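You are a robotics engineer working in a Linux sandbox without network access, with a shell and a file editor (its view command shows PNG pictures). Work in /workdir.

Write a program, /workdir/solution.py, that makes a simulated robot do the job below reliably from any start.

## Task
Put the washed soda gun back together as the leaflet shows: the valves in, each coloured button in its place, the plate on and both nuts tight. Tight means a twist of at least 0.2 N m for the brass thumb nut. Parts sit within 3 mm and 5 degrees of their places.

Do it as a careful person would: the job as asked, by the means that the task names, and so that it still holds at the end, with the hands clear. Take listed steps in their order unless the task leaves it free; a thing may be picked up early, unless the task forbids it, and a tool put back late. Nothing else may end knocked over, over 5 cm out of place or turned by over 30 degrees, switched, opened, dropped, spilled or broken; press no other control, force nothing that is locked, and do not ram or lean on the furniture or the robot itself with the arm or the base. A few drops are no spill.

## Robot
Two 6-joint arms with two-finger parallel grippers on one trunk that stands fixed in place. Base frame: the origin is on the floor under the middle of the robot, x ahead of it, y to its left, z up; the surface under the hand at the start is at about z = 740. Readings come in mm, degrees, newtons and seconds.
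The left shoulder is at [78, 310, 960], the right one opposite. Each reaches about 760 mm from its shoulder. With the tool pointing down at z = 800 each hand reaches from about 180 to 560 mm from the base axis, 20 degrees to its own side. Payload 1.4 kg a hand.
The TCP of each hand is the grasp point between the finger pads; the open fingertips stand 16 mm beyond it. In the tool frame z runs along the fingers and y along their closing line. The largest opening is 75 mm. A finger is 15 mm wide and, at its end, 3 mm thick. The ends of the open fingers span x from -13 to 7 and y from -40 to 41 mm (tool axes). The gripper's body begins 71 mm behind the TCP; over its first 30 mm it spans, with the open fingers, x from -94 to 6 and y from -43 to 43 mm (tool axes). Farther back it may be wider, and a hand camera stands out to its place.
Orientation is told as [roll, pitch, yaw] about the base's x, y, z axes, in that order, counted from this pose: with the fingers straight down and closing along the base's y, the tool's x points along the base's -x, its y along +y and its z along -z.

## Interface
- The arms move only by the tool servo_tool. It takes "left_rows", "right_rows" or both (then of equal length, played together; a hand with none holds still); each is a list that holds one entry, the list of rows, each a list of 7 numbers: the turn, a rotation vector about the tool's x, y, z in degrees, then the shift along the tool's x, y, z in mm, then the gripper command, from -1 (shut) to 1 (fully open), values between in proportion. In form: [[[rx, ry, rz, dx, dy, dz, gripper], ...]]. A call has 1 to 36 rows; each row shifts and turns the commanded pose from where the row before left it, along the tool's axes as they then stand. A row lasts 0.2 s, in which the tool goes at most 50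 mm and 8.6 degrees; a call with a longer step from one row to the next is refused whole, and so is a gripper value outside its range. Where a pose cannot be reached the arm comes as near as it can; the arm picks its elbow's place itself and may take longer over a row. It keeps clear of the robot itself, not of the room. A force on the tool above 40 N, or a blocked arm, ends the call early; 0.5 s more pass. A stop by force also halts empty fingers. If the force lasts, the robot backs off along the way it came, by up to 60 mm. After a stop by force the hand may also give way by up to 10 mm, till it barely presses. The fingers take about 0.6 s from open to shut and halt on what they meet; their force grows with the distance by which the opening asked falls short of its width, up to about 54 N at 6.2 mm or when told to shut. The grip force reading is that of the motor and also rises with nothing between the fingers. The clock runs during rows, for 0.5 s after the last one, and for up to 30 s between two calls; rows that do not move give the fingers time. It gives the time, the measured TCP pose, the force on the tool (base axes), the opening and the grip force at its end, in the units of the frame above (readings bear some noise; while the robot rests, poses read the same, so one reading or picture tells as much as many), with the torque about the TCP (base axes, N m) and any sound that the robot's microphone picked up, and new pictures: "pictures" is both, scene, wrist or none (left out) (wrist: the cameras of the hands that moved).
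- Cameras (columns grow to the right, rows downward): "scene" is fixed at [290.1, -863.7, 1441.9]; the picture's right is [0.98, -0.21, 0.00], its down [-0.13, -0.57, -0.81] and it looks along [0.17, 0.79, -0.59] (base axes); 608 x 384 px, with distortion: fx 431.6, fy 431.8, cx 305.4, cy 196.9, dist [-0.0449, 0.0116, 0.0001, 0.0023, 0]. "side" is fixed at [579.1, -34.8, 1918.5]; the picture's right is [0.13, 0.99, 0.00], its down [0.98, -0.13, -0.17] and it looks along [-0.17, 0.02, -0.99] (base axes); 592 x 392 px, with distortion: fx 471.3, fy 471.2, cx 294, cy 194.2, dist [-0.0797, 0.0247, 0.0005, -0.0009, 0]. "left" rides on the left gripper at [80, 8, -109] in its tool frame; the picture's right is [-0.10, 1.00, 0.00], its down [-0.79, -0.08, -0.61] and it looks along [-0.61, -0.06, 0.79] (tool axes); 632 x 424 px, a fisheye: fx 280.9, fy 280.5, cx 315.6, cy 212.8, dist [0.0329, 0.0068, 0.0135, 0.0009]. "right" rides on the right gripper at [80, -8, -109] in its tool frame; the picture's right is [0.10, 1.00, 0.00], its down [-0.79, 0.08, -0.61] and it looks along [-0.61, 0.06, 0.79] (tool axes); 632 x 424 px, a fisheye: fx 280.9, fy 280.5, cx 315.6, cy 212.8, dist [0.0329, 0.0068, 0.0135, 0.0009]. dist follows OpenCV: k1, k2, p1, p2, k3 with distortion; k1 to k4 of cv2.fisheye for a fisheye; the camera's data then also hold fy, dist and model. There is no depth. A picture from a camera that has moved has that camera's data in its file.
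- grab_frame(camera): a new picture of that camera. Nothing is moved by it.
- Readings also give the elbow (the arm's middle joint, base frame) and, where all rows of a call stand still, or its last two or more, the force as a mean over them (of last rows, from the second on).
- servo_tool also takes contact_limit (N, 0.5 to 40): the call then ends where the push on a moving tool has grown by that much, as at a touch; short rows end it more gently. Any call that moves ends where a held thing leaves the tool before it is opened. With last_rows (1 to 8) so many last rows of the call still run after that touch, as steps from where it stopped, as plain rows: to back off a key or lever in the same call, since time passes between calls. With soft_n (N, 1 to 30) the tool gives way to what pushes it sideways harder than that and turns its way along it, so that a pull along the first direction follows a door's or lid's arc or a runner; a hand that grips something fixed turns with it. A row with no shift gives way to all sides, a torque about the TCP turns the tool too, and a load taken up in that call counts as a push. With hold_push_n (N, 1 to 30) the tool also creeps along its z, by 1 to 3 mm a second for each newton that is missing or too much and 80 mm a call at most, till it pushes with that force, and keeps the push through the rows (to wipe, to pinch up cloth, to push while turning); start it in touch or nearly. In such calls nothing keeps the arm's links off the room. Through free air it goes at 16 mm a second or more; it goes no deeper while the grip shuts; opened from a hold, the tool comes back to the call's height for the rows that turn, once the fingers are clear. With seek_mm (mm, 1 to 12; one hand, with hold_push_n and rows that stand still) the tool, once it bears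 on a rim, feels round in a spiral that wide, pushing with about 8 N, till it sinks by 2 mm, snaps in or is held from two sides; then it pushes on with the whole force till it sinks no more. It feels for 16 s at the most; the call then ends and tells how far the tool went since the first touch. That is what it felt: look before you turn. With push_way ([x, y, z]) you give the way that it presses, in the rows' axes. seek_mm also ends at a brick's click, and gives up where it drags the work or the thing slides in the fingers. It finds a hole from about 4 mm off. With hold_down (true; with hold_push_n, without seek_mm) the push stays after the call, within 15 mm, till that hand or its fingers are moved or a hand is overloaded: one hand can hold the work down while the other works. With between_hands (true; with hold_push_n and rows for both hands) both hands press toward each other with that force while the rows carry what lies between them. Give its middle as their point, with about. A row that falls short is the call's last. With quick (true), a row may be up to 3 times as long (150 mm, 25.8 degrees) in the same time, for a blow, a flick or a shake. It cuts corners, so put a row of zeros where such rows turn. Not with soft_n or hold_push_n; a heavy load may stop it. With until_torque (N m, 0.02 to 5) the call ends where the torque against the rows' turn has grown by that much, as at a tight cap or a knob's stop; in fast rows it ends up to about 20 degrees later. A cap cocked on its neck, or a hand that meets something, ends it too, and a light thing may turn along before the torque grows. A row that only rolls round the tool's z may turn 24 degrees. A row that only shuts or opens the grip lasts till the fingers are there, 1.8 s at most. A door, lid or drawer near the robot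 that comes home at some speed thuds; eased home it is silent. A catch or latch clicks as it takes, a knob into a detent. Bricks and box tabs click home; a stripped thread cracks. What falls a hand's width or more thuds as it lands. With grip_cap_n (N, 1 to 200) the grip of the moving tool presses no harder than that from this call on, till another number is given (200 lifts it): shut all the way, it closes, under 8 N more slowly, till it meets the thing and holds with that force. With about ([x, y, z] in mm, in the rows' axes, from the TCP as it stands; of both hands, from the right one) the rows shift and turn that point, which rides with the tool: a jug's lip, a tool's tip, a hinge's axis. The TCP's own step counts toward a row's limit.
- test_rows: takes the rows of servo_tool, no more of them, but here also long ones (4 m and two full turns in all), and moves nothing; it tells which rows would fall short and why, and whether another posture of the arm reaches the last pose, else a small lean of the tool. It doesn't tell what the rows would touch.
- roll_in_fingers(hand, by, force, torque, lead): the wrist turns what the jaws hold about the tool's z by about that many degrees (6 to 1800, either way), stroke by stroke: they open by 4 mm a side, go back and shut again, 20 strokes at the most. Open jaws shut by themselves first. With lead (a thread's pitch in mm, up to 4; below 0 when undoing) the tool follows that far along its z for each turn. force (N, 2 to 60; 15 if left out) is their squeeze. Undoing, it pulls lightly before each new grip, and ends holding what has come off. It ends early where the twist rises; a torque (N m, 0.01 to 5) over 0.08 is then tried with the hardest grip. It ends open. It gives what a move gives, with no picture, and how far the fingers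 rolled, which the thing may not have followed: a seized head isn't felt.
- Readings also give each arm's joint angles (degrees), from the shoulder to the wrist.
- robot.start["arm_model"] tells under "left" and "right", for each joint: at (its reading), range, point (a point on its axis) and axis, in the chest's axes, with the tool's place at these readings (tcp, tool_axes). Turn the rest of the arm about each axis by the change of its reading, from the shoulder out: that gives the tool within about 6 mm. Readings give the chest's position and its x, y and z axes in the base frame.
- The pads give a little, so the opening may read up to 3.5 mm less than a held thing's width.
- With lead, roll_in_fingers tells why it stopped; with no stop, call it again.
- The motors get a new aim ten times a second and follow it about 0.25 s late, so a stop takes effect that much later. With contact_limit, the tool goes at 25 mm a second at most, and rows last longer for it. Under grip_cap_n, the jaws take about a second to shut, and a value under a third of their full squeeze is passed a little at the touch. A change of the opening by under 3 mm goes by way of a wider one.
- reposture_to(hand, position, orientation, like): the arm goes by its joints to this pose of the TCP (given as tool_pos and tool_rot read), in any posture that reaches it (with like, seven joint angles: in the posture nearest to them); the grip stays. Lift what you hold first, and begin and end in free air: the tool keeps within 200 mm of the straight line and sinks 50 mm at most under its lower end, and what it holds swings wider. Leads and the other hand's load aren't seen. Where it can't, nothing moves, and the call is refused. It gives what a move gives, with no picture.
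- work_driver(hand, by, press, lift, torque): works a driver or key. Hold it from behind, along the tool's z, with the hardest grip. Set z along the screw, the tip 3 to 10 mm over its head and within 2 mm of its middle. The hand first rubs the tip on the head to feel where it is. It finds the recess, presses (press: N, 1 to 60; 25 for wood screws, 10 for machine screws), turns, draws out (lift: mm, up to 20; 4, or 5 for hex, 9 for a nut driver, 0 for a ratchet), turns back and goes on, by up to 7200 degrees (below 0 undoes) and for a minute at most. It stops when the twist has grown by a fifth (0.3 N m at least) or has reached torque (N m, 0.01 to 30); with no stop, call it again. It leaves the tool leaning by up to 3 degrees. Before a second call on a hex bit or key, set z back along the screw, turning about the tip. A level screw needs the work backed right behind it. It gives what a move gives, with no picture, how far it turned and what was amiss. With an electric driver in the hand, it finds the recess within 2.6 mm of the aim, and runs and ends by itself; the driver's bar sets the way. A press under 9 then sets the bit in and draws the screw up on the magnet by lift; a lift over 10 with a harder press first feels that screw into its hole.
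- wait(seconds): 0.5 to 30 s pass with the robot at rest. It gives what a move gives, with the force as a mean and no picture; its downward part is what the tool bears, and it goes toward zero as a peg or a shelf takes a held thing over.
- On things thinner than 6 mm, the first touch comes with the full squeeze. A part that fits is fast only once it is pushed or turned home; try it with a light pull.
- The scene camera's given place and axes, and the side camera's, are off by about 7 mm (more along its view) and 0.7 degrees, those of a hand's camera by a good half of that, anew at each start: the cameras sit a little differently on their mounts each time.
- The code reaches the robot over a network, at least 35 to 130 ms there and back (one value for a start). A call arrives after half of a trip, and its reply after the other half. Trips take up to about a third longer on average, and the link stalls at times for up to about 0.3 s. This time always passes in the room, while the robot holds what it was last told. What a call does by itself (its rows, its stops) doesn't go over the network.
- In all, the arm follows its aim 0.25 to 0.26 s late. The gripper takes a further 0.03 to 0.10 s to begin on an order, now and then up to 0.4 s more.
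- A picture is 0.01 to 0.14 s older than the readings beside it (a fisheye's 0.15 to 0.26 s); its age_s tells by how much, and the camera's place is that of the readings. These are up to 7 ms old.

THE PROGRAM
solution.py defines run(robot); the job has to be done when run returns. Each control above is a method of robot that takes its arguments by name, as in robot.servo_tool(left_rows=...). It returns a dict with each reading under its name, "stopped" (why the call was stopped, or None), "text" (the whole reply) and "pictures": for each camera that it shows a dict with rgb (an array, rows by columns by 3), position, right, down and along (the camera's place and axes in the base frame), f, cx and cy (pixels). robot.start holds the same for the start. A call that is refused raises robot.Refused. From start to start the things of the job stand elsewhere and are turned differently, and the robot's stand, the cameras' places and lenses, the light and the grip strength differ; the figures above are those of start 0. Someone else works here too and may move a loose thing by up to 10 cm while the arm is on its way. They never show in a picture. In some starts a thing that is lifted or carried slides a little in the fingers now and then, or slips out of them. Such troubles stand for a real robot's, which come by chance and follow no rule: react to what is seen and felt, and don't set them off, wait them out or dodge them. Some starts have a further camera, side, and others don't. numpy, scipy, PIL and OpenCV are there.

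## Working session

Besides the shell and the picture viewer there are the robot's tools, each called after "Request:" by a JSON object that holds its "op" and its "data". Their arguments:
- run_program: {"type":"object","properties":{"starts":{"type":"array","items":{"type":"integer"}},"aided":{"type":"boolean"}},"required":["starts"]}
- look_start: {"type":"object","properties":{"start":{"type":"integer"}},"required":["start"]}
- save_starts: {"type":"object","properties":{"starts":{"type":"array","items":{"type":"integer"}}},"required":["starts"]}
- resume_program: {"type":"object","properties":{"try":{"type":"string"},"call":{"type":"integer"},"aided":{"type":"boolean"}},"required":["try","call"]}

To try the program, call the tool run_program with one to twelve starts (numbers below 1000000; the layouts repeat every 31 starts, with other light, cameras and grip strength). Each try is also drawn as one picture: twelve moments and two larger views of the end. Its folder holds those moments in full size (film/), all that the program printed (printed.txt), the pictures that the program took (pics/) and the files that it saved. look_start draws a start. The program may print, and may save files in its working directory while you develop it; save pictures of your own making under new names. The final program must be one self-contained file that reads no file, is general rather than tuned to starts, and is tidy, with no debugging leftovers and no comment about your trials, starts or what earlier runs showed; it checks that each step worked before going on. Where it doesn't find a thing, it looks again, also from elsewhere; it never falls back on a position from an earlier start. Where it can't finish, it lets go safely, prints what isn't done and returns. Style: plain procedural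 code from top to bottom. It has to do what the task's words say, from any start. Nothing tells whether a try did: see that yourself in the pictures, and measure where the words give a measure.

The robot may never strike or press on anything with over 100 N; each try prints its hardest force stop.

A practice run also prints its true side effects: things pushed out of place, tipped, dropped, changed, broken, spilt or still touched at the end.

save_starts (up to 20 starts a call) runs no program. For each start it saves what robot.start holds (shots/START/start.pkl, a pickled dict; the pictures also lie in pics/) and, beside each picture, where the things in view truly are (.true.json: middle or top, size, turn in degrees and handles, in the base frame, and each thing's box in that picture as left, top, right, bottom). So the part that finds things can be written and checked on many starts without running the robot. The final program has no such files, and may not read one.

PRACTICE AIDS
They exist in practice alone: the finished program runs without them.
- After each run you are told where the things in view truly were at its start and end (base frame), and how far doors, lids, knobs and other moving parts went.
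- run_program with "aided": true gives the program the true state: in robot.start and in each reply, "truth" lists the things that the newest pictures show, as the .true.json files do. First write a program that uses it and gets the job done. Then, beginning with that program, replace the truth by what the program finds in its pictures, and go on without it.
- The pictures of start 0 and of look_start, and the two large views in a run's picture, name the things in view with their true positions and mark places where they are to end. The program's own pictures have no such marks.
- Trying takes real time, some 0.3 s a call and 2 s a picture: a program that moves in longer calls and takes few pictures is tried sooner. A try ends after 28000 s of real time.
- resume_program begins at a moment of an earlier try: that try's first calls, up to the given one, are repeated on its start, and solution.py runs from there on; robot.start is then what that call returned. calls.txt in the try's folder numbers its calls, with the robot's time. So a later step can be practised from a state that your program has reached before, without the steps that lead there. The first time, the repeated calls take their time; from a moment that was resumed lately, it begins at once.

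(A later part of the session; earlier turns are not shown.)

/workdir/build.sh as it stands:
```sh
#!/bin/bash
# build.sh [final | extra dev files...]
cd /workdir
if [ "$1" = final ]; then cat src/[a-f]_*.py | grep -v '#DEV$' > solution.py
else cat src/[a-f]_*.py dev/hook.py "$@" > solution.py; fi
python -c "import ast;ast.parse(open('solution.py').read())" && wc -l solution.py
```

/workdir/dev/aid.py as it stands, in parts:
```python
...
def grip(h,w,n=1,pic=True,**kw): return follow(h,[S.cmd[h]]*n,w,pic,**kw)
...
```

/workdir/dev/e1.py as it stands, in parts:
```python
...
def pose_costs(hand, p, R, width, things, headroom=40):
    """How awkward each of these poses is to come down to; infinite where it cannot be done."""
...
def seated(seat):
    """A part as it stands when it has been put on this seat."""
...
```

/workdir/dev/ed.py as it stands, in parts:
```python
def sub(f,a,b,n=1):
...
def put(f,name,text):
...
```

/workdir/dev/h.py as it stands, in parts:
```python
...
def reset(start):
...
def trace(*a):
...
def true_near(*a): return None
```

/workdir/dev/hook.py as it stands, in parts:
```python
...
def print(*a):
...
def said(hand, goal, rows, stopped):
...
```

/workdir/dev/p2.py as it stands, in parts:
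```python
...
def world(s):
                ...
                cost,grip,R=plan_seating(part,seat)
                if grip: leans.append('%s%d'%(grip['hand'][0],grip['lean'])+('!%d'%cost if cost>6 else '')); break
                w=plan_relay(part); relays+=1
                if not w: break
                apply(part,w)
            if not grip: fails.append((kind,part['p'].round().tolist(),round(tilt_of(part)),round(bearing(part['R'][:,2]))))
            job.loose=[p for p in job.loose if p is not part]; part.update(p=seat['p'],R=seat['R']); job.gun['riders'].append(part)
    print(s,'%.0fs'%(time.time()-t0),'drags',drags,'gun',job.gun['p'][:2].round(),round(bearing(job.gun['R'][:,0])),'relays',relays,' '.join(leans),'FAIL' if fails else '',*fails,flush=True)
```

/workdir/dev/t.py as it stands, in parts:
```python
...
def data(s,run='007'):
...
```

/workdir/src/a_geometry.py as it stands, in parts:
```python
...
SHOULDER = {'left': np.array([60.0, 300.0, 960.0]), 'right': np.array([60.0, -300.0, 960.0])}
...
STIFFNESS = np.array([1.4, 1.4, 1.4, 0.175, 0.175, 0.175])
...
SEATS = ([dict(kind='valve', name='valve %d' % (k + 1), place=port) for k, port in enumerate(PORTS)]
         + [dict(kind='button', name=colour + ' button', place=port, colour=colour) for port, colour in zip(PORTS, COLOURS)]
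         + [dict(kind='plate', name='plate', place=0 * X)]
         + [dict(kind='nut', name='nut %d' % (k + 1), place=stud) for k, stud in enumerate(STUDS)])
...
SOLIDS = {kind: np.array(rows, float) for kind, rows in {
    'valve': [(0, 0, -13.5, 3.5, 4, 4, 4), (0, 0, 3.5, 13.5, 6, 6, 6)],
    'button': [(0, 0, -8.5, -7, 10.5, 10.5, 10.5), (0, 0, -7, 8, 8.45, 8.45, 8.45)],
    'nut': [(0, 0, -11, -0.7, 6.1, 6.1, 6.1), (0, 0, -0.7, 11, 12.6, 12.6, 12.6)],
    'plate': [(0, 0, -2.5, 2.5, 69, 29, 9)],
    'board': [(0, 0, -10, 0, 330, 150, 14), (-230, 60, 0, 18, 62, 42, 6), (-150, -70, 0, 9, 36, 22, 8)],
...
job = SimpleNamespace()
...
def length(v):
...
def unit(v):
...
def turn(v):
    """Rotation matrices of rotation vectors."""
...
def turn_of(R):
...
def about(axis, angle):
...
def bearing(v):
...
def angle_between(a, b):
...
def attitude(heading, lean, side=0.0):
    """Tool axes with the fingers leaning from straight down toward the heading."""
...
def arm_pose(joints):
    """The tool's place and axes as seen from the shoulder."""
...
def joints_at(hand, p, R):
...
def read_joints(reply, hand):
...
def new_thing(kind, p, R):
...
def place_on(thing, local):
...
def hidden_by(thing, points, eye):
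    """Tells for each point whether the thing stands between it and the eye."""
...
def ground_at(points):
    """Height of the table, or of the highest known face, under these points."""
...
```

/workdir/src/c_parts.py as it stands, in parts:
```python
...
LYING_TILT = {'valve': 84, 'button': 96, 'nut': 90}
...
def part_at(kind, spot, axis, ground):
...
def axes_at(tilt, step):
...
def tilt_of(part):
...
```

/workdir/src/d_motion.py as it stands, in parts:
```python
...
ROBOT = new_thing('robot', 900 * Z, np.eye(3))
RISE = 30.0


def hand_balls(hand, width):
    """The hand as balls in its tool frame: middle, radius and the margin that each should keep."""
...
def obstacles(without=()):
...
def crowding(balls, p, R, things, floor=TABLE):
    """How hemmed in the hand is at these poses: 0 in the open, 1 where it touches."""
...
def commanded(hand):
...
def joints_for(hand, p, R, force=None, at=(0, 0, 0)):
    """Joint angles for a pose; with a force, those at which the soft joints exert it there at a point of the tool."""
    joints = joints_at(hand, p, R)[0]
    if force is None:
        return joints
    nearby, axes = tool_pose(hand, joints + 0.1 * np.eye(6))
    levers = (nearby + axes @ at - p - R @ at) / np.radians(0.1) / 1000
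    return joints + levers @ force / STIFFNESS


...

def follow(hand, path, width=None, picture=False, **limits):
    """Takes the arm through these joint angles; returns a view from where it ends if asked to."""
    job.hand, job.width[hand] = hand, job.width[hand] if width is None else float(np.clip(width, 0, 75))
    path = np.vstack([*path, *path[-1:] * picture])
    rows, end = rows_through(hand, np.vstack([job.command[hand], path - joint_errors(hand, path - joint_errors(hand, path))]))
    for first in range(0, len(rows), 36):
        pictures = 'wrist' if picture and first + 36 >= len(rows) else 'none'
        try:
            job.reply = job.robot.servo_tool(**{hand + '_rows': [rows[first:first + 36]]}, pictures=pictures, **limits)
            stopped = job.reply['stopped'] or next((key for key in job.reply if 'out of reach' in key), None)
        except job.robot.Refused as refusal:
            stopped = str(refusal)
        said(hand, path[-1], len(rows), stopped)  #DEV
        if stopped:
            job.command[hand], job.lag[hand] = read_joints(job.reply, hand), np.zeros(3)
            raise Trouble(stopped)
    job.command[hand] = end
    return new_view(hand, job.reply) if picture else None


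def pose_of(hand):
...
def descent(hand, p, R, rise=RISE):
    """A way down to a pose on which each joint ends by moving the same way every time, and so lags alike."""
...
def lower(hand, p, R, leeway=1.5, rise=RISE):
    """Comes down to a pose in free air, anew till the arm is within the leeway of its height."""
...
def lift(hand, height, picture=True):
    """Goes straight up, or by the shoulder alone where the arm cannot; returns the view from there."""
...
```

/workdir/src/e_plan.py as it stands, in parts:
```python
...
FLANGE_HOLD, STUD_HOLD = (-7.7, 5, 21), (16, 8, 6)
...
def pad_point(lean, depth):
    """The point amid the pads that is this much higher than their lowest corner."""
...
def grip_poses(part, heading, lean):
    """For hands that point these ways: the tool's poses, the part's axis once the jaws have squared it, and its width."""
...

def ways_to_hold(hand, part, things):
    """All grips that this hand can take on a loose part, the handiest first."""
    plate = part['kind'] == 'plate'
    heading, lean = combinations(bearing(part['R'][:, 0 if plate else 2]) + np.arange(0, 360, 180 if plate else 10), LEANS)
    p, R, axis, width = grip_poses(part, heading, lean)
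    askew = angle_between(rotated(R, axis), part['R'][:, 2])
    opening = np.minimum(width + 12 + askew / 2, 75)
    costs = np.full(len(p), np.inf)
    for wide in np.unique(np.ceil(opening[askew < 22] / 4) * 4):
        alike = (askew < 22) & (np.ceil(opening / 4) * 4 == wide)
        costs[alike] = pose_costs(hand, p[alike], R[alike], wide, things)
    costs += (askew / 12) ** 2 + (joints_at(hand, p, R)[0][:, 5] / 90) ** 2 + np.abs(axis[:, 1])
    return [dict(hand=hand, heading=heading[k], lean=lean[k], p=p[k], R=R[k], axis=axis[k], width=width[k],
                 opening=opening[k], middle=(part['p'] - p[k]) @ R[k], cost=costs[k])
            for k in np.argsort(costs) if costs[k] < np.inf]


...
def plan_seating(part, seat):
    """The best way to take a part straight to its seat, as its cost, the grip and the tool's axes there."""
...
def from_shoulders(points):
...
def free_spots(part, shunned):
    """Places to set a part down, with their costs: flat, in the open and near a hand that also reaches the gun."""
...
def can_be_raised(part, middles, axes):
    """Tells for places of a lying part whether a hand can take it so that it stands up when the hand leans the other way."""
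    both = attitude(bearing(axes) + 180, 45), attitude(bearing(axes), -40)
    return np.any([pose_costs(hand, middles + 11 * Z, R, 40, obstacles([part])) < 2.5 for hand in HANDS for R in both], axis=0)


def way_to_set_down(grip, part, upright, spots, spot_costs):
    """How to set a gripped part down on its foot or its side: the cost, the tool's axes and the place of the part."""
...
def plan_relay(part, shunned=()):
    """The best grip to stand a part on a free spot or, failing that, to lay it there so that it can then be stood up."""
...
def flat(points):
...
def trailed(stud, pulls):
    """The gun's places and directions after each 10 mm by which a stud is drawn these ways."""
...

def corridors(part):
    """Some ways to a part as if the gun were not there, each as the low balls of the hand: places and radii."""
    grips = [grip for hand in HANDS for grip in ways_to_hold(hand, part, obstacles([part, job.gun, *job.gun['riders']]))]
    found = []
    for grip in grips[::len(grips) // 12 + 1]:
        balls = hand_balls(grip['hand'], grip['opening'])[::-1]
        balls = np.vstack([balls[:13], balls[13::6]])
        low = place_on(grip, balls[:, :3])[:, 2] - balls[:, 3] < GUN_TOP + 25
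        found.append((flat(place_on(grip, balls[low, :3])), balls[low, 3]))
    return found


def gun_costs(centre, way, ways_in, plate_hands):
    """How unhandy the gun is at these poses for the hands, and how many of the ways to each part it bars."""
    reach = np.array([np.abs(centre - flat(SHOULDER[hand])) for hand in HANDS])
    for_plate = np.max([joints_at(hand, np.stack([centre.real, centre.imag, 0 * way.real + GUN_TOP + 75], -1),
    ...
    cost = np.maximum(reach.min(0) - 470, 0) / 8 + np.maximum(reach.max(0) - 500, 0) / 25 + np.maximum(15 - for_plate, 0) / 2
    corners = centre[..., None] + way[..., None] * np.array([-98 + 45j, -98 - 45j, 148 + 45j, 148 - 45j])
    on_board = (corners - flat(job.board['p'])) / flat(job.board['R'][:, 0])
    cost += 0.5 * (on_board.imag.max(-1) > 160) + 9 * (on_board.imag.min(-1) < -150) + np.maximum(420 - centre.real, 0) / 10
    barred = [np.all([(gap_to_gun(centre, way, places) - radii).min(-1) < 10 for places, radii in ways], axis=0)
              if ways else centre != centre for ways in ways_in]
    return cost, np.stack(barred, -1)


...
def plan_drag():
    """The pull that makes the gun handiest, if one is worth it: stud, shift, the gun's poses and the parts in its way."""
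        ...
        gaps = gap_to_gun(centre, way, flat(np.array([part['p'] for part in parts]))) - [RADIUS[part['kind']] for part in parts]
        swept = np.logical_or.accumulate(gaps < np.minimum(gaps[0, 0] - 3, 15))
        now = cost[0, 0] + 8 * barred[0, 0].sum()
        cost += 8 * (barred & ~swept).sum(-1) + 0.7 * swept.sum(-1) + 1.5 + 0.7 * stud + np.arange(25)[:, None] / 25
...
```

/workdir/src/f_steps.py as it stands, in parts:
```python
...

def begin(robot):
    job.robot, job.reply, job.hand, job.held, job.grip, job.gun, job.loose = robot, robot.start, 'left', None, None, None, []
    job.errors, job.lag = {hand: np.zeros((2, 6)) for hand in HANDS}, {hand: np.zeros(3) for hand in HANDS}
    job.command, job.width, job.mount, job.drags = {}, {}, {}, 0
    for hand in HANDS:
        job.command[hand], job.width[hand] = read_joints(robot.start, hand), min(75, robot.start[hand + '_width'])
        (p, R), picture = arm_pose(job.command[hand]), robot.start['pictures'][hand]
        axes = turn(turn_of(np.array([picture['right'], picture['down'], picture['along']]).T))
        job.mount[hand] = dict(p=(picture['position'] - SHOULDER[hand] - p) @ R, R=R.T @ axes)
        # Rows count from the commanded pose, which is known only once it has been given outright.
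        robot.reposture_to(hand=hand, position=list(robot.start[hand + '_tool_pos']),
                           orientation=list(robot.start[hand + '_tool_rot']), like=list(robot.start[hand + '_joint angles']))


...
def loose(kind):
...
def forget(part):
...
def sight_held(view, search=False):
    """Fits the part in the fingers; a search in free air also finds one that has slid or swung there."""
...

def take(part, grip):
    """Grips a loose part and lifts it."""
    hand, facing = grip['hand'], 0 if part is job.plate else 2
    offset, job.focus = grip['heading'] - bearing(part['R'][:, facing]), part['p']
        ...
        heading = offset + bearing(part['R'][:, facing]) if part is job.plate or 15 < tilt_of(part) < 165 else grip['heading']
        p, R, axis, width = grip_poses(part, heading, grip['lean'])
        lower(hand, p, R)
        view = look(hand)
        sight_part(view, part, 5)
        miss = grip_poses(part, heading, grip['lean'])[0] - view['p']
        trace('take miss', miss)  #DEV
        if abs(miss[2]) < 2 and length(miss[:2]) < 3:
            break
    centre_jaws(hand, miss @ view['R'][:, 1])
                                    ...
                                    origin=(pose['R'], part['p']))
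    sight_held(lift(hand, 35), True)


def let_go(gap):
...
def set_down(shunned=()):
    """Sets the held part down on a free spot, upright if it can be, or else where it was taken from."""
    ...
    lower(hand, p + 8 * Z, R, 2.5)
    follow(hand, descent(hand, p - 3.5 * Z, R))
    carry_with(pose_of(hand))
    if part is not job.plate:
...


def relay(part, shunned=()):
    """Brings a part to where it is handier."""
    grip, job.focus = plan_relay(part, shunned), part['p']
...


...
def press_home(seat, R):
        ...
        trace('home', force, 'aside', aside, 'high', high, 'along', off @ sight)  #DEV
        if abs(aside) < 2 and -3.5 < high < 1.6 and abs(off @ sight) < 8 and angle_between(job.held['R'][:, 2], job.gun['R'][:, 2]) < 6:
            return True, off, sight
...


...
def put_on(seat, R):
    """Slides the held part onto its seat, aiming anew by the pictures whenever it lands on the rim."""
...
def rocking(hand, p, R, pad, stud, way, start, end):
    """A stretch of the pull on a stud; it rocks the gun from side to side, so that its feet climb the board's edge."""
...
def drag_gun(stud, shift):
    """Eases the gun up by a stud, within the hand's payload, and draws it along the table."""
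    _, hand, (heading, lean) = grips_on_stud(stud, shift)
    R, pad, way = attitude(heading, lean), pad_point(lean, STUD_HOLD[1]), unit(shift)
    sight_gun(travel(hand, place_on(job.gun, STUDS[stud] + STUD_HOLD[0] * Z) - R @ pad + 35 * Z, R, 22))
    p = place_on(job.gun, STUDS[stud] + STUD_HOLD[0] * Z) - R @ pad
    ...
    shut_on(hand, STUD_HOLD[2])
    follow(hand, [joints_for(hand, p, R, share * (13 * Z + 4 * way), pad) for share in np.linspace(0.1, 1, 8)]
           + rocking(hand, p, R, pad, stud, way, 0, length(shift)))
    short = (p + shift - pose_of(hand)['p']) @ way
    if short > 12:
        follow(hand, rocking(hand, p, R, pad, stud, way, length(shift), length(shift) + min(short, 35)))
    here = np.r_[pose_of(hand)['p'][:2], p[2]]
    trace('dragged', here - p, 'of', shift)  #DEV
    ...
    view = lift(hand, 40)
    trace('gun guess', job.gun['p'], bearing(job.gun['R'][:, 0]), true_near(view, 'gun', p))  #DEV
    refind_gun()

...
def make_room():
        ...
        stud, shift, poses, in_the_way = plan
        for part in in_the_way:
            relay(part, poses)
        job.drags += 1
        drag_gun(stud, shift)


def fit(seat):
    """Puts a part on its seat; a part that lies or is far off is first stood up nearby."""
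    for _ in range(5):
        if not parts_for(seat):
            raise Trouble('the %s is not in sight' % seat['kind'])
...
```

```bash
cd /workdir/dev && cat > e11.py <<'EOF'
from ed import *
# --- command resync
sub('d','''def follow(hand, path''','''def take_command(hand):
    """Rows count from the commanded pose, which is known only once it has been given outright."""
    job.command[hand], job.lag[hand] = read_joints(job.reply, hand), np.zeros(3)
    position, orientation, like = (list(job.reply[hand + key]) for key in ('_tool_pos', '_tool_rot', '_joint angles'))
    try:
        job.reply = job.robot.reposture_to(hand=hand, position=position, orientation=orientation, like=like)
    except job.robot.Refused as refusal:
        print('the %s arm keeps its last command: %s' % (hand, refusal))
    said(hand, job.command[hand], 0, 'take command')  #DEV


def follow(hand, path''')
sub('d','''            job.command[hand], job.lag[hand] = read_joints(job.reply, hand), np.zeros(3)
            raise''','''            take_command(hand)
            raise''')
sub('d','''def follow(hand, path, width=None, picture=False, **limits):''','''def follow(hand, path, width=None, picture=False):''')
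sub('d',''', pictures=pictures, **limits)''',''', pictures=pictures)''')
put('f','begin','''
def begin(robot):
    job.robot, job.reply, job.hand, job.held, job.grip, job.gun, job.loose = robot, robot.start, 'left', None, None, None, []
    job.errors, job.lag = {hand: np.zeros((2, 6)) for hand in HANDS}, {}
    job.command, job.width, job.mount, job.drags = {}, {}, {}, 0
    for hand in HANDS:
        (p, R), picture = arm_pose(read_joints(robot.start, hand)), robot.start['pictures'][hand]
        axes = turn(turn_of(np.array([picture['right'], picture['down'], picture['along']]).T))
        job.mount[hand] = dict(p=(picture['position'] - SHOULDER[hand] - p) @ R, R=R.T @ axes)
        job.width[hand] = min(75, robot.start[hand + '_width'])
        take_command(hand)
''')
# --- offset cap
sub('d','''    levers = (nearby + axes @ at - p - R @ at) / np.radians(0.1) / 1000
    return joints + levers @ force / STIFFNESS''','''    levers = (nearby + axes @ at - p - R @ at) / np.radians(0.1) / 1000
    strain = levers @ force / STIFFNESS
    return joints + strain * min(1, STRETCH / (length(strain @ (nearby - p)) / 0.1 + 1))''')
sub('d','''RISE = 30.0
''','''RISE = 30.0
# An arm that is held much farther than this from its command counts as blocked.
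STRETCH = 80.0
''')
# --- grips
sub('e','''    costs += (askew / 12) ** 2 + (joints_at(hand, p, R)[0][:, 5] / 90) ** 2 + np.abs(axis[:, 1])
''','''    costs += (askew / 12) ** 2 + (joints_at(hand, p, R)[0][:, 5] / 90) ** 2 + np.abs(axis[:, 1])
    fine = costs < np.inf
    costs[fine] += mishaps(hand, p[fine], R[fine], part['p'], things)
''')
sub('e','''def ways_to_hold(''','''def mishaps(hand, p, R, middle, things):
    """The cost of grips that would pinch a neighbour of the part, or in which the gun hides it from the camera."""
    neighbours = [thing for thing in things if any(thing is part for part in job.loose)]
    costs = np.where(crowding(hand_balls(hand, 0), p, R, neighbours, 0) < 0.72, 0, np.inf)
    if any(thing is job.gun for thing in things):
        eyes = p + R @ job.mount[hand]['p']
        costs += 10 * np.any([hidden_by(job.gun, eyes + rise * Z, middle + offset) for rise in (0, 40)
                              for offset in 9 * axes_at(90, 90)], axis=0)
    return costs


def ways_to_hold(''')
sub('e','''    return np.any([pose_costs(hand, middles + 11 * Z, R, 40, obstacles([part])) < 2.5 for hand in HANDS for R in both], axis=0)''',
'''    return np.any([np.maximum(*(pose_costs(hand, middles + 11 * Z, R, width, obstacles([part])) for width in (0, 40))) < 2.5
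                   for hand in HANDS for R in both], axis=0)''')
# --- overhang
sub('e','''def corridors(''','''def on_board(centre, way):
    """The corners of the gun's foot in the board's axes, for each of its poses."""
    corners = centre[..., None] + way[..., None] * np.array([-98 + 45j, -98 - 45j, 148 + 45j, 148 - 45j])
    return (corners - flat(job.board['p'])) / flat(job.board['R'][:, 0])


def overhang(centre, way):
    corners = on_board(centre, way)
    return np.maximum(np.abs(corners.real) - SOLIDS['board'][0, 4], np.abs(corners.imag) - SOLIDS['board'][0, 5]).max(-1)


def corridors(''')
sub('e','''    corners = centre[..., None] + way[..., None] * np.array([-98 + 45j, -98 - 45j, 148 + 45j, 148 - 45j])
    on_board = (corners - flat(job.board['p'])) / flat(job.board['R'][:, 0])
    cost += 0.5 * (on_board.imag.max(-1) > 160) + 9 * (on_board.imag.min(-1) < -150) + np.maximum(420 - centre.real, 0) / 10
''','''    cost += 0.5 * (overhang(centre, way) > 10) + 9 * (on_board(centre, way).imag.min(-1) < -150) + np.maximum(420 - centre.real, 0) / 10
''')
sub('e','''        swept = np.logical_or.accumulate(gaps < np.minimum(gaps[0, 0] - 3, 15))
''','''        sway = 12 * (overhang(centre, way) > 0)[..., None]
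        swept = np.logical_or.accumulate(gaps < np.minimum(gaps[0, 0] - 3, 15 + sway))
''')
put('f','rocking','''
def pull(hand, p, R, pad, stud, shift):
    """Draws the gripped stud along in short, gentle pulls.

    Feet that hang over the board's edge would take the board along. There the gun is walked like a
    cupboard: tipped to one side while it is slack, then drawn on so that the raised foot lands on the board.
    """
    way, far = unit(shift), 0
    centres, axes = (values[:, 0] for values in trailed(stud, flat(way)[None]))
    for step in range(int(length(shift) / 9) + 6):
        k, ahead = int(np.clip(far / 10, 0, 24)), min(far + 28, length(shift) + 12)
        sway = (-1) ** step * (overhang(centres, axes)[max(k - 1, 0)] > 0)
        axis = np.array([axes[k].real, axes[k].imag, 0])
        side, tipped = sway * np.cross(axis, Z), about(axis, 6 * sway) @ R
        slack = [joints_for(hand, p + (far + 4) * way + 12 * side, tipped, 4 * Z + 8 * side, pad)] * 5 * abs(sway)
        taut = joints_for(hand, p + ahead * way + 12 * side, tipped, 13 * Z + 4 * way + 2 * side, pad)
        slack and (follow(hand, np.linspace(commanded(hand), slack[0], 5)[1:]), trace('slack', (pose_of(hand)['p'] - p) @ np.array([way, np.cross(axis, Z), Z]).T, 'roll', turn_of(pose_of(hand)['R'] @ R.T) @ axis))  #DEV
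        follow(hand, slack[:1] + list(np.linspace(slack[0] if slack else commanded(hand), taut, 6)[1:]))
        far = (pose_of(hand)['p'] - p) @ way
        trace('pull', sway, (pose_of(hand)['p'] - p) @ np.array([way, np.cross(axis, Z), Z]).T, 'roll', turn_of(pose_of(hand)['R'] @ R.T) @ axis, 'F', job.reply[hand + '_contact_force'] @ np.array([way, np.cross(axis, Z), Z]).T, 'over', overhang(centres, axes)[k])  #DEV
        if far > length(shift) - 8:
            break
''')
sub('f','''    R, pad, way = attitude(heading, lean), pad_point(lean, STUD_HOLD[1]), unit(shift)
''','''    R, pad = attitude(heading, lean), pad_point(lean, STUD_HOLD[1])
''')
sub('f','''    follow(hand, [joints_for(hand, p, R, share * (13 * Z + 4 * way), pad) for share in np.linspace(0.1, 1, 8)]
           + rocking(hand, p, R, pad, stud, way, 0, length(shift)))
    short = (p + shift - pose_of(hand)['p']) @ way
    if short > 12:
        follow(hand, rocking(hand, p, R, pad, stud, way, length(shift), length(shift) + min(short, 35)))
''','''    pull(hand, p, R, pad, stud, shift)
''')
sub('f','''    trace('gun guess', job.gun['p'], bearing(job.gun['R'][:, 0]), true_near(view, 'gun', p))  #DEV''',
'''    trace('gun guess', job.gun['p'], bearing(job.gun['R'][:, 0]), true_near(view, 'gun', p), true_near(view, 'board', p))  #DEV''')
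# --- set down into contact
sub('f','''    follow(hand, descent(hand, p - 3.5 * Z, R))
''','''    follow(hand, descent(hand, p - 2 * Z, R) + [joints_for(hand, p + job.lag[hand] - 2 * Z, R, -push * Z) for push in (1, 2.5, 2.5)])
''')
# --- plate tolerance
sub('f','''-3.5 < high < 1.6 and''','''-3.5 < high < (5 if job.held is job.plate else 1.6) and''')
# --- take replans
sub('f','''    """Grips a loose part and lifts it."""''','''    """Grips a loose part and lifts it, unless a closer look shows that this grip will not do; tells whether it did."""''')
sub('f','''        p, R, axis, width = grip_poses(part, heading, grip['lean'])
        lower(hand, p, R)
''','''        p, R, axis, width = grip_poses(part, heading, grip['lean'])
        if (joints_at(hand, p + RISE * Z, R)[1] < 1 or joints_at(hand, p, R)[1] < 2
                or crowding(hand_balls(hand, grip['opening']), p[None], R[None], obstacles([part])) > 0.95):
            trace('REPLAN')  #DEV
            lift(hand, 35, False)
            return False
        lower(hand, p, R)
''')
sub('f','''    sight_held(lift(hand, 35), True)
''','''    sight_held(lift(hand, 35), True)
    return True
''')
sub('f','''    take(part, grip)
    set_down(shunned)
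''','''    if take(part, grip):
        set_down(shunned)
''')
sub('f','''        if grip:
            trace('FIT', seat['name'].replace(' ', '_'), part['p'], grip['hand'], grip['heading'], grip['lean'])  #DEV
            take(part, grip)
            return put_on(seat, R)
        relay(part)
''','''        grip and trace('FIT', seat['name'].replace(' ', '_'), part['p'], grip['hand'], grip['heading'], grip['lean'])  #DEV
        if not grip:
            relay(part)
        elif take(part, grip):
            return put_on(seat, R)
''')
sub('f','''    for _ in range(5):
        if not parts_for''','''    for _ in range(7):
        if not parts_for''')
sub('f','''        for part in in_the_way:
            relay(part, poses)
        job.drags += 1
        drag_gun(stud, shift)
''','''        if all(relay(part, poses) for part in in_the_way):
            job.drags += 1
            drag_gun(stud, shift)
''')
sub('f','''    """Brings a part to where it is handier."""''','''    """Brings a part to where it is handier; tells whether it did."""''')
sub('f','''    if take(part, grip):
        set_down(shunned)
''','''    if not take(part, grip):
        return False
    set_down(shunned)
    return True
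''')
EOF
python e11.py && cd .. && cat dev/short.py; cat dev/h.py dev/r.py; cat dev/p2.py | head -60; cat dev/o1.py
```

```text
def run(robot):
    begin(robot)
    survey()
    steps = [('making room', make_room)]
    steps += [('valve %d' % (k + 1), fit, 'valve', port) for k, port in enumerate(PORTS[:2])]
    steps += [('%s button' % colour, fit, 'button', port, colour) for port, colour in zip(PORTS[:2], COLOURS)]
    steps += [('plate', fit, 'plate', 0 * X)]
    for k, stud in enumerate(STUDS[:1]):
        steps += [('nut %d' % (k + 1), fit, 'nut', stud), ('tightening nut %d' % (k + 1), lambda: screw_down(job.gun['riders'][-1]))]
    for name, step, *arguments in steps:
        for attempt in range(2):
            try:
                if attempt:
                    recover()
                trace('STEP', name)
                step(*arguments)
                break
            except Trouble as trouble:
                print('%s: %s' % (name, trouble))
        else:
            get_clear()
    park('left'); park('right')
import os, sys, glob, pickle, json, time; sys.path.insert(0,'/workdir/dev'); sys.path.insert(0,'/workdir')
for f in sorted(glob.glob('/workdir/src/[a-f]_*.py')): exec(compile(open(f).read(),f,'exec'))
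from mont import mont
import t as tt
np.set_printoptions(precision=2,suppress=True,linewidth=170)
cv2.setNumThreads(1)
def reset(start):
    job.errors={h:np.zeros((2,6)) for h in HANDS}; job.mount={}
    for h in HANDS:
        pic=start['pictures'][h]; p,R=arm_pose(read_joints(start,h)); p=p+SHOULDER[h]
        job.mount[h]=dict(p=(pic['position']-p)@R,R=R.T@turn(turn_of(np.array([pic['right'],pic['down'],pic['along']]).T)))
def load(s):
    D=tt.data(s); reset(D[0][1]); V=[]
    for h,r,p in D:
        v=new_view(h,r); v['tag']=r.get('tag'); v['width']-=2*(v['width']<1); V.append(v)
    return V
def draw(v,things,scale=2,others=(),mask=True):
    im=cv2.resize(v['rgb'][...,::-1],None,fx=scale,fy=scale,interpolation=cv2.INTER_CUBIC)
    B=[o for t in [*things,*others] for o in [t]+t['riders'] if o['kind'] in SOLIDS]
    for t in things:
        rows=edges_of(t,v)
        if t['kind']!='fingers': rows=rows[in_sight(v,open_area(v,2),rows[:,:3],B)]
        if not len(rows): continue
        for u in project(v,rows[:,:3]):
            x,y=np.rint((u+.5)*scale-.5).astype(int)
            if 0<=x<im.shape[1] and 0<=y<im.shape[0]: im[y:y+1+(scale<3),x:x+1+(scale<3)]=(0,255,0) if t['kind']!='button' else (255,0,255)
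    if mask: cv2.drawContours(im,cv2.findContours(cv2.resize(open_area(v),None,fx=scale,fy=scale,interpolation=0),1,1)[0],-1,(0,0,255),1)
    return im
def fingers_in(v): return new_thing('fingers',v['eye'],v['R'])
def kind_of(t): return 'valve' if 'valve' in t['name'] else 'nut' if 'nut' in t['name'] else 'button' if 'gun button' in t['name'] else 'plate' if 'plate' in t['name'] else 'gun' if 'body' in t['name'] else None
def booted(s):
    D=tt.data(s); (board,plate,gun,shift),job.offsets,job.mount,V=pickle.load(open('/tmp/boot%d.pkl'%s,'rb'))
    for v,(h,r,p) in zip(V,D): v['rgb']=p['rgb']; v['level']=new_view(h,r)['level']
    T=tt.truth(s); tp=[t for t in T if 'plate' in t['name']][0]
    R=about(Z,(bearing(plate['R'][:,0])-tp['yaw']+90)%180-90)
    parts=[dict(t,kind=kind_of(t),p=(np.array(t['centre'])-np.r_[tp['centre'][:2],761.5])@R.T+plate['p']) for t in T if kind_of(t) in RIMS]
    return V,board,plate,gun,parts
VERB='-v' in sys.argv
def trace(*a):
    if VERB: print('   ',*[round(float(x),2) if isinstance(x,(float,np.floating)) else x for x in a])
def true_near(*a): return None
from h import *
def rview(run,n):
    v,st=pickle.load(open('/workdir/runs/%s/views/%03d.pkl'%(run,n),'rb')); v['rgb']=cv2.imdecode(v['rgb'],1); v.setdefault('area',open_area(v,7)); return v,st
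def restore(st):
    for k,x in st.items(): setattr(job,k,x)
def rviews(run):
    N=len(glob.glob('/workdir/runs/%s/views/*'%run)); return [rview(run,n) for n in range(1,N+1)]
def truth_of(V):
    T={}
    for v in V:
        for t in v.get('truth') or []: T[(t['name'],tuple(t['centre']))]=t
    return [dict(t,kind=kind_of(t)) for t in T.values() if kind_of(t)]
def cropped(v,t,n=34,sc=3,both=True):
    u=project(v,t['p']); im=cv2.copyMakeBorder(v['rgb'][...,::-1],n,n,n,n,0); x,y=np.clip(np.rint(u).astype(int),0,[631,423])
    a=cv2.resize(im[y:y+2*n,x:x+2*n],None,fx=sc,fy=sc,interpolation=cv2.INTER_CUBIC); b=a.copy()
    rows=edges_of(t,v); rows=rows[in_sight(v,open_area(v,2),rows[:,:3],[t]+t['riders'])]
    for q in (project(v,rows[:,:3])-[x-n,y-n]+.5)*sc-.5:
        i,j=np.rint(q).astype(int)
        if 0<=i<len(a) and 0<=j<len(a): b[j,i]=(0,255,0) if t['kind']!='button' else (255,0,255)
    return np.hstack([a,b]) if both else b
_restore=restore
def restore(st):
    _restore(st)
    if 'offsets' in st: job.errors={h:np.array([st['offsets'][h]+[0,.6,.2,0,0,0],-STANCE]) for h in HANDS}
from h import *
def world(s):
    T=tt.truth(s); pl=[t for t in T if 'plate' in t['name']][0]; y=pl['yaw']; y=y if y<0 else y-180; R=about(Z,y)
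    job.plate=new_thing('plate',np.r_[pl['centre'][:2],761.5],R); job.board=new_thing('board',job.plate['p']+R@[150,70,-11.5],R)
    g=[t for t in T if 'body' in t['name']][0]; job.gun=new_thing('gun',np.r_[g['centre'][:2],837]+about(Z,g['yaw'])@[-26,0,0],about(Z,g['yaw']))
    job.leaflet=new_thing('leaflet',place_on(job.board,[330,265,122]),R@about(X,61)); job.loose=[job.plate]; rng=np.random.default_rng(s)
    for t in T:
        k=kind_of(t)
        if k in RIMS:
            p=np.array(t['centre'],float); ax=about(Z,rng.uniform(0,360))@about(Y,t['tilt'])@Z
            job.loose.append(part_at(k,p,ax,750 if t['foot_top_z'][0]>748 else 740))
def apply(part,way):
    grip,R,laid=way; up=tilt_of(laid)<30
    trace('relay',part['kind'],part['p'].round(),'t',round(tilt_of(part)),grip['hand'],grip['heading']%360,grip['lean'],'->',laid['p'].round(),round(tilt_of(laid)))
    if part is job.plate: part.update(p=laid['p'],R=about(Z,bearing(R[:,0])))
    else: part.update(part_at(part['kind'],laid['p'],Z if up else about(Z,bearing(laid['R'][:,2]))@about(Y,LYING_TILT[part['kind']])@Z,ground_at(laid['p'])))
    return up
if __name__=='__main__':
  for s in [int(a) for a in sys.argv[1:] if a!='-v'] or range(31):
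    world(s); t0=time.time(); relays=0; drags=[]; fails=[]; leans=[]
    for k in range(4):
        d=plan_drag()
        if not d: break
        stud,shift,poses,blockers=d
        for part in blockers:
            for i in range(2):
                w=plan_relay(part,poses); relays+=1
                if not w: fails.append(('blocker',part['kind'],part['p'].round())); break
                if apply(part,w): break
        job.gun=poses[0]; job.gun['p'][2]=837; drags.append((stud,int(length(shift)),len(blockers)))
    for kind,seats in (('valve',PORTS),('button',PORTS),('plate',[0*X]),('nut',STUDS)):
        for loc in seats:
            seat=seat_of(kind,loc); C=[p for p in job.loose if p['kind']==kind]
            if not C: continue
            part=min(C,key=lambda p:from_shoulders(p['p']).min()+3*tilt_of(p))
            for i in range(4):
                cost,grip,R=plan_seating(part,seat)
                if grip: leans.append('%s%d'%(grip['hand'][0],grip['lean'])+('!%d'%cost if cost>6 else '')); break
                w=plan_relay(part); relays+=1
                if not w: break
                apply(part,w)
            if not grip: fails.append((kind,part['p'].round().tolist(),round(tilt_of(part)),round(bearing(part['R'][:,2]))))
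            job.loose=[p for p in job.loose if p is not part]; part.update(p=seat['p'],R=seat['R']); job.gun['riders'].append(part)
    print(s,'%.0fs'%(time.time()-t0),'drags',drags,'gun',job.gun['p'][:2].round(),round(bearing(job.gun['R'][:,0])),'relays',relays,' '.join(leans),'FAIL' if fails else '',*fails,flush=True)
from p2 import *
for s in range(31):
    world(s); T=tt.truth(s); g=[t for t in T if 'body' in t['name']][0]
    c=(place_on(job.gun,[[-98,45,0],[-98,-45,0],[148,45,0],[148,-45,0]])-job.board['p'])@job.board['R']
    st=place_on(job.gun,STUDS)
    print(s,'gun',job.gun['p'][:2].round(),'yaw',g['yaw'],'z',g['centre'][2],'tilt',g['tilt'],'board',job.board['p'][:2].round(),round(bearing(job.board['R'][:,0])),'nose over',(c[:2,1]-150).round(),'hose over',(c[2:,1]-150).round(),'reach',from_shoulders(job.gun['p']).round(),'studs',from_shoulders(st).min(0).round())
```

```bash
cd /workdir && cat > dev/cap.py <<'EOF'

class Enough(Exception): pass
_fit = fit
def fit(seat):
    if job.reply['clock'] > 480 or len(job.gun['riders']) >= 1: raise Enough
    return _fit(seat)
_run = run
def run(robot):
    try: _run(robot)
    except Enough: print('capped', len(job.gun['riders']))
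EOF
cat > dev/p3.py <<'EOF'
from p2 import *
def w2(s):
    D=tt.data(s); reset(D[0][1]); world(s); job.drags=0
    job.wall = new_thing('wall', place_on(job.board, -790 * X), job.board['R'])
def sim_relay(part,shunned=()):
    grip=plan_relay(part,shunned)
    if not grip: return None
    spots=free_spots(part,shunned)
    cost,R,place=min((way_to_set_down(grip,part,up,*spots) for up in (True,False)),key=lambda w:w[0])
    ax=R@grip['axis']; up=angle_between(ax,Z)<25
    if part is job.plate: part.update(p=place,R=about(Z,bearing(R[:,0])))
    else: part.update(part_at(part['kind'],place,Z if up else about(Z,bearing(ax))@about(Y,LYING_TILT[part['kind']])@Z,ground_at(place)))
    return True
if __name__=='__main__':
  for s in [int(a) for a in sys.argv[1:] if a!='-v'] or range(31):
    w2(s); t0=time.time(); relays=0; drags=[]; fails=[]; leans=[]
    for k in range(5):
        d=plan_drag()
        if not d: break
        stud,shift,poses,blockers=d
        for part in blockers:
            relays+=1
            if not sim_relay(part,poses): fails.append(('blocker',part['kind'],part['p'].round()))
        job.gun=poses[0]; job.drags+=1; drags.append((stud,int(length(shift)),len(blockers)))
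    for seat in SEATS:
            C=loose(seat['kind'])
            if not C: continue
            part=min(C,key=lambda p:from_shoulders(p['p']).min()+3*tilt_of(p))
            for i in range(5):
                cost,grip,R=plan_seating(part,seat)
                if grip: leans.append('%s%d'%(grip['hand'][0],grip['lean'])+('!%d'%cost if cost>6 else '')); break
                relays+=1
                if not sim_relay(part): break
            if not grip: fails.append((seat['kind'],part['p'].round().tolist(),round(tilt_of(part)),round(bearing(part['R'][:,2]))))
            forget(part); part.update(seated(seat),seat=seat); job.gun['riders'].append(part)
    print(s,'%.0fs'%(time.time()-t0),'drags',drags,'gun',job.gun['p'][:2].round(),round(bearing(job.gun['R'][:,0])),'relays',relays,' '.join(leans),'FAIL' if fails else '',*fails,flush=True)
EOF
cd dev && (timeout 280 python p3.py 0 6 7 4 > /tmp/a.txt 2>&1 & timeout 280 python p3.py 30 24 19 21 > /tmp/b.txt 2>&1; wait; cat /tmp/a.txt /tmp/b.txt)
```

```text
0 22s drags [(1, 100, 2)] gun [430.  31.] -120 relays 4 l10 r15 l15 l15 l20 r15 r20 l15 l15 l10 r15 r15 l10 l20 l15 
Traceback (most recent call last):
  File "/workdir/dev/p3.py", line 16, in <module>
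    w2(s); t0=time.time(); relays=0; drags=[]; fails=[]; leans=[]
    ~~^^^
  File "/workdir/dev/p3.py", line 3, in w2
    D=tt.data(s); reset(D[0][1]); world(s); job.drags=0
                        ~^^^
IndexError: list index out of range
Traceback (most recent call last):
  File "/workdir/dev/p3.py", line 16, in <module>
    w2(s); t0=time.time(); relays=0; drags=[]; fails=[]; leans=[]
    ~~^^^
  File "/workdir/dev/p3.py", line 3, in w2
    D=tt.data(s); reset(D[0][1]); world(s); job.drags=0
                        ~^^^
IndexError: list index out of range
```

```bash
cd /workdir/dev && sed -i 's/D=tt.data(s); reset(D\[0\]\[1\]); world(s)/reset(pickle.load(open("\/workdir\/shots\/0\/start.pkl","rb"))); world(s)/' p3.py && (timeout 280 python p3.py 6 7 4 27 > /tmp/a.txt 2>&1 & timeout 280 python p3.py 30 24 19 21 > /tmp/b.txt 2>&1; wait; cat /tmp/a.txt /tmp/b.txt)
```

```text
6 11s drags [(1, 190, 1)] gun [432.  17.] 170 relays 2 l15 l15 l25 l25 l30 l10 r15 r15 r10 r20 r15 r20 l10 r25 l10 
7 17s drags [(0, 160, 1)] gun [421.  -3.] 10 relays 2 l10 l10 r15 l15 l15 r10 r15 r15 r10 r15 r15 l15 r10 r20 
4 13s drags [(1, 220, 4)] gun [419.  -8.] -159 relays 5 l15 l15 l15 l15 l10 r15 r10 r10 r15 r15 l15 r20 l10 FAIL ('button', [707.0, -93.0, 748.0], 180, 0)
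27 21s drags [(0, 180, 3)] gun [ 458. -164.] 47 relays 6 r25 r10 r10 r10 r10 r10 r10 r10 r0 r10 r10 r10 r10 r15 FAIL ('valve', [638.0, 87.0, 746.0], 83, 145)
30 19s drags [(1, 130, 4)] gun [474. -58.] -176 relays 4 l30 l30 r20 l30 l25 l20 l30 r15 r10 r20 r15 r15 r25 r25 l30 
24 29s drags [(0, 170, 3)] gun [430.  34.] -10 relays 5 l10 l10 l15 r30 l30 l30 r15 r20 l15 r15 r20 l15 l10 r15 r25 
19 25s drags [(0, 80, 2), (0, 240, 5), (0, 160, 1)] gun [432. -34.] 5 relays 8 r10 l15 r15 l15 l20 l25 l10 r10 r15 l15 r10 l20 l20 r10 r20 
21 25s drags [(1, 60, 1), (1, 140, 1), (0, 160, 5)] gun [ 457. -156.] -60 relays 16 l30 r20 r20 l30 r25 r10 r25 r10 r30 r10 r10 r20 r10 FAIL ('valve', [677.0, 72.0, 746.0], 83, 71) ('nut', [724.0, -44.0, 751.0], 0, 0)
```

```bash
cd /workdir && ./build.sh dev/cap.py
```

```text
1957 solution.py
```

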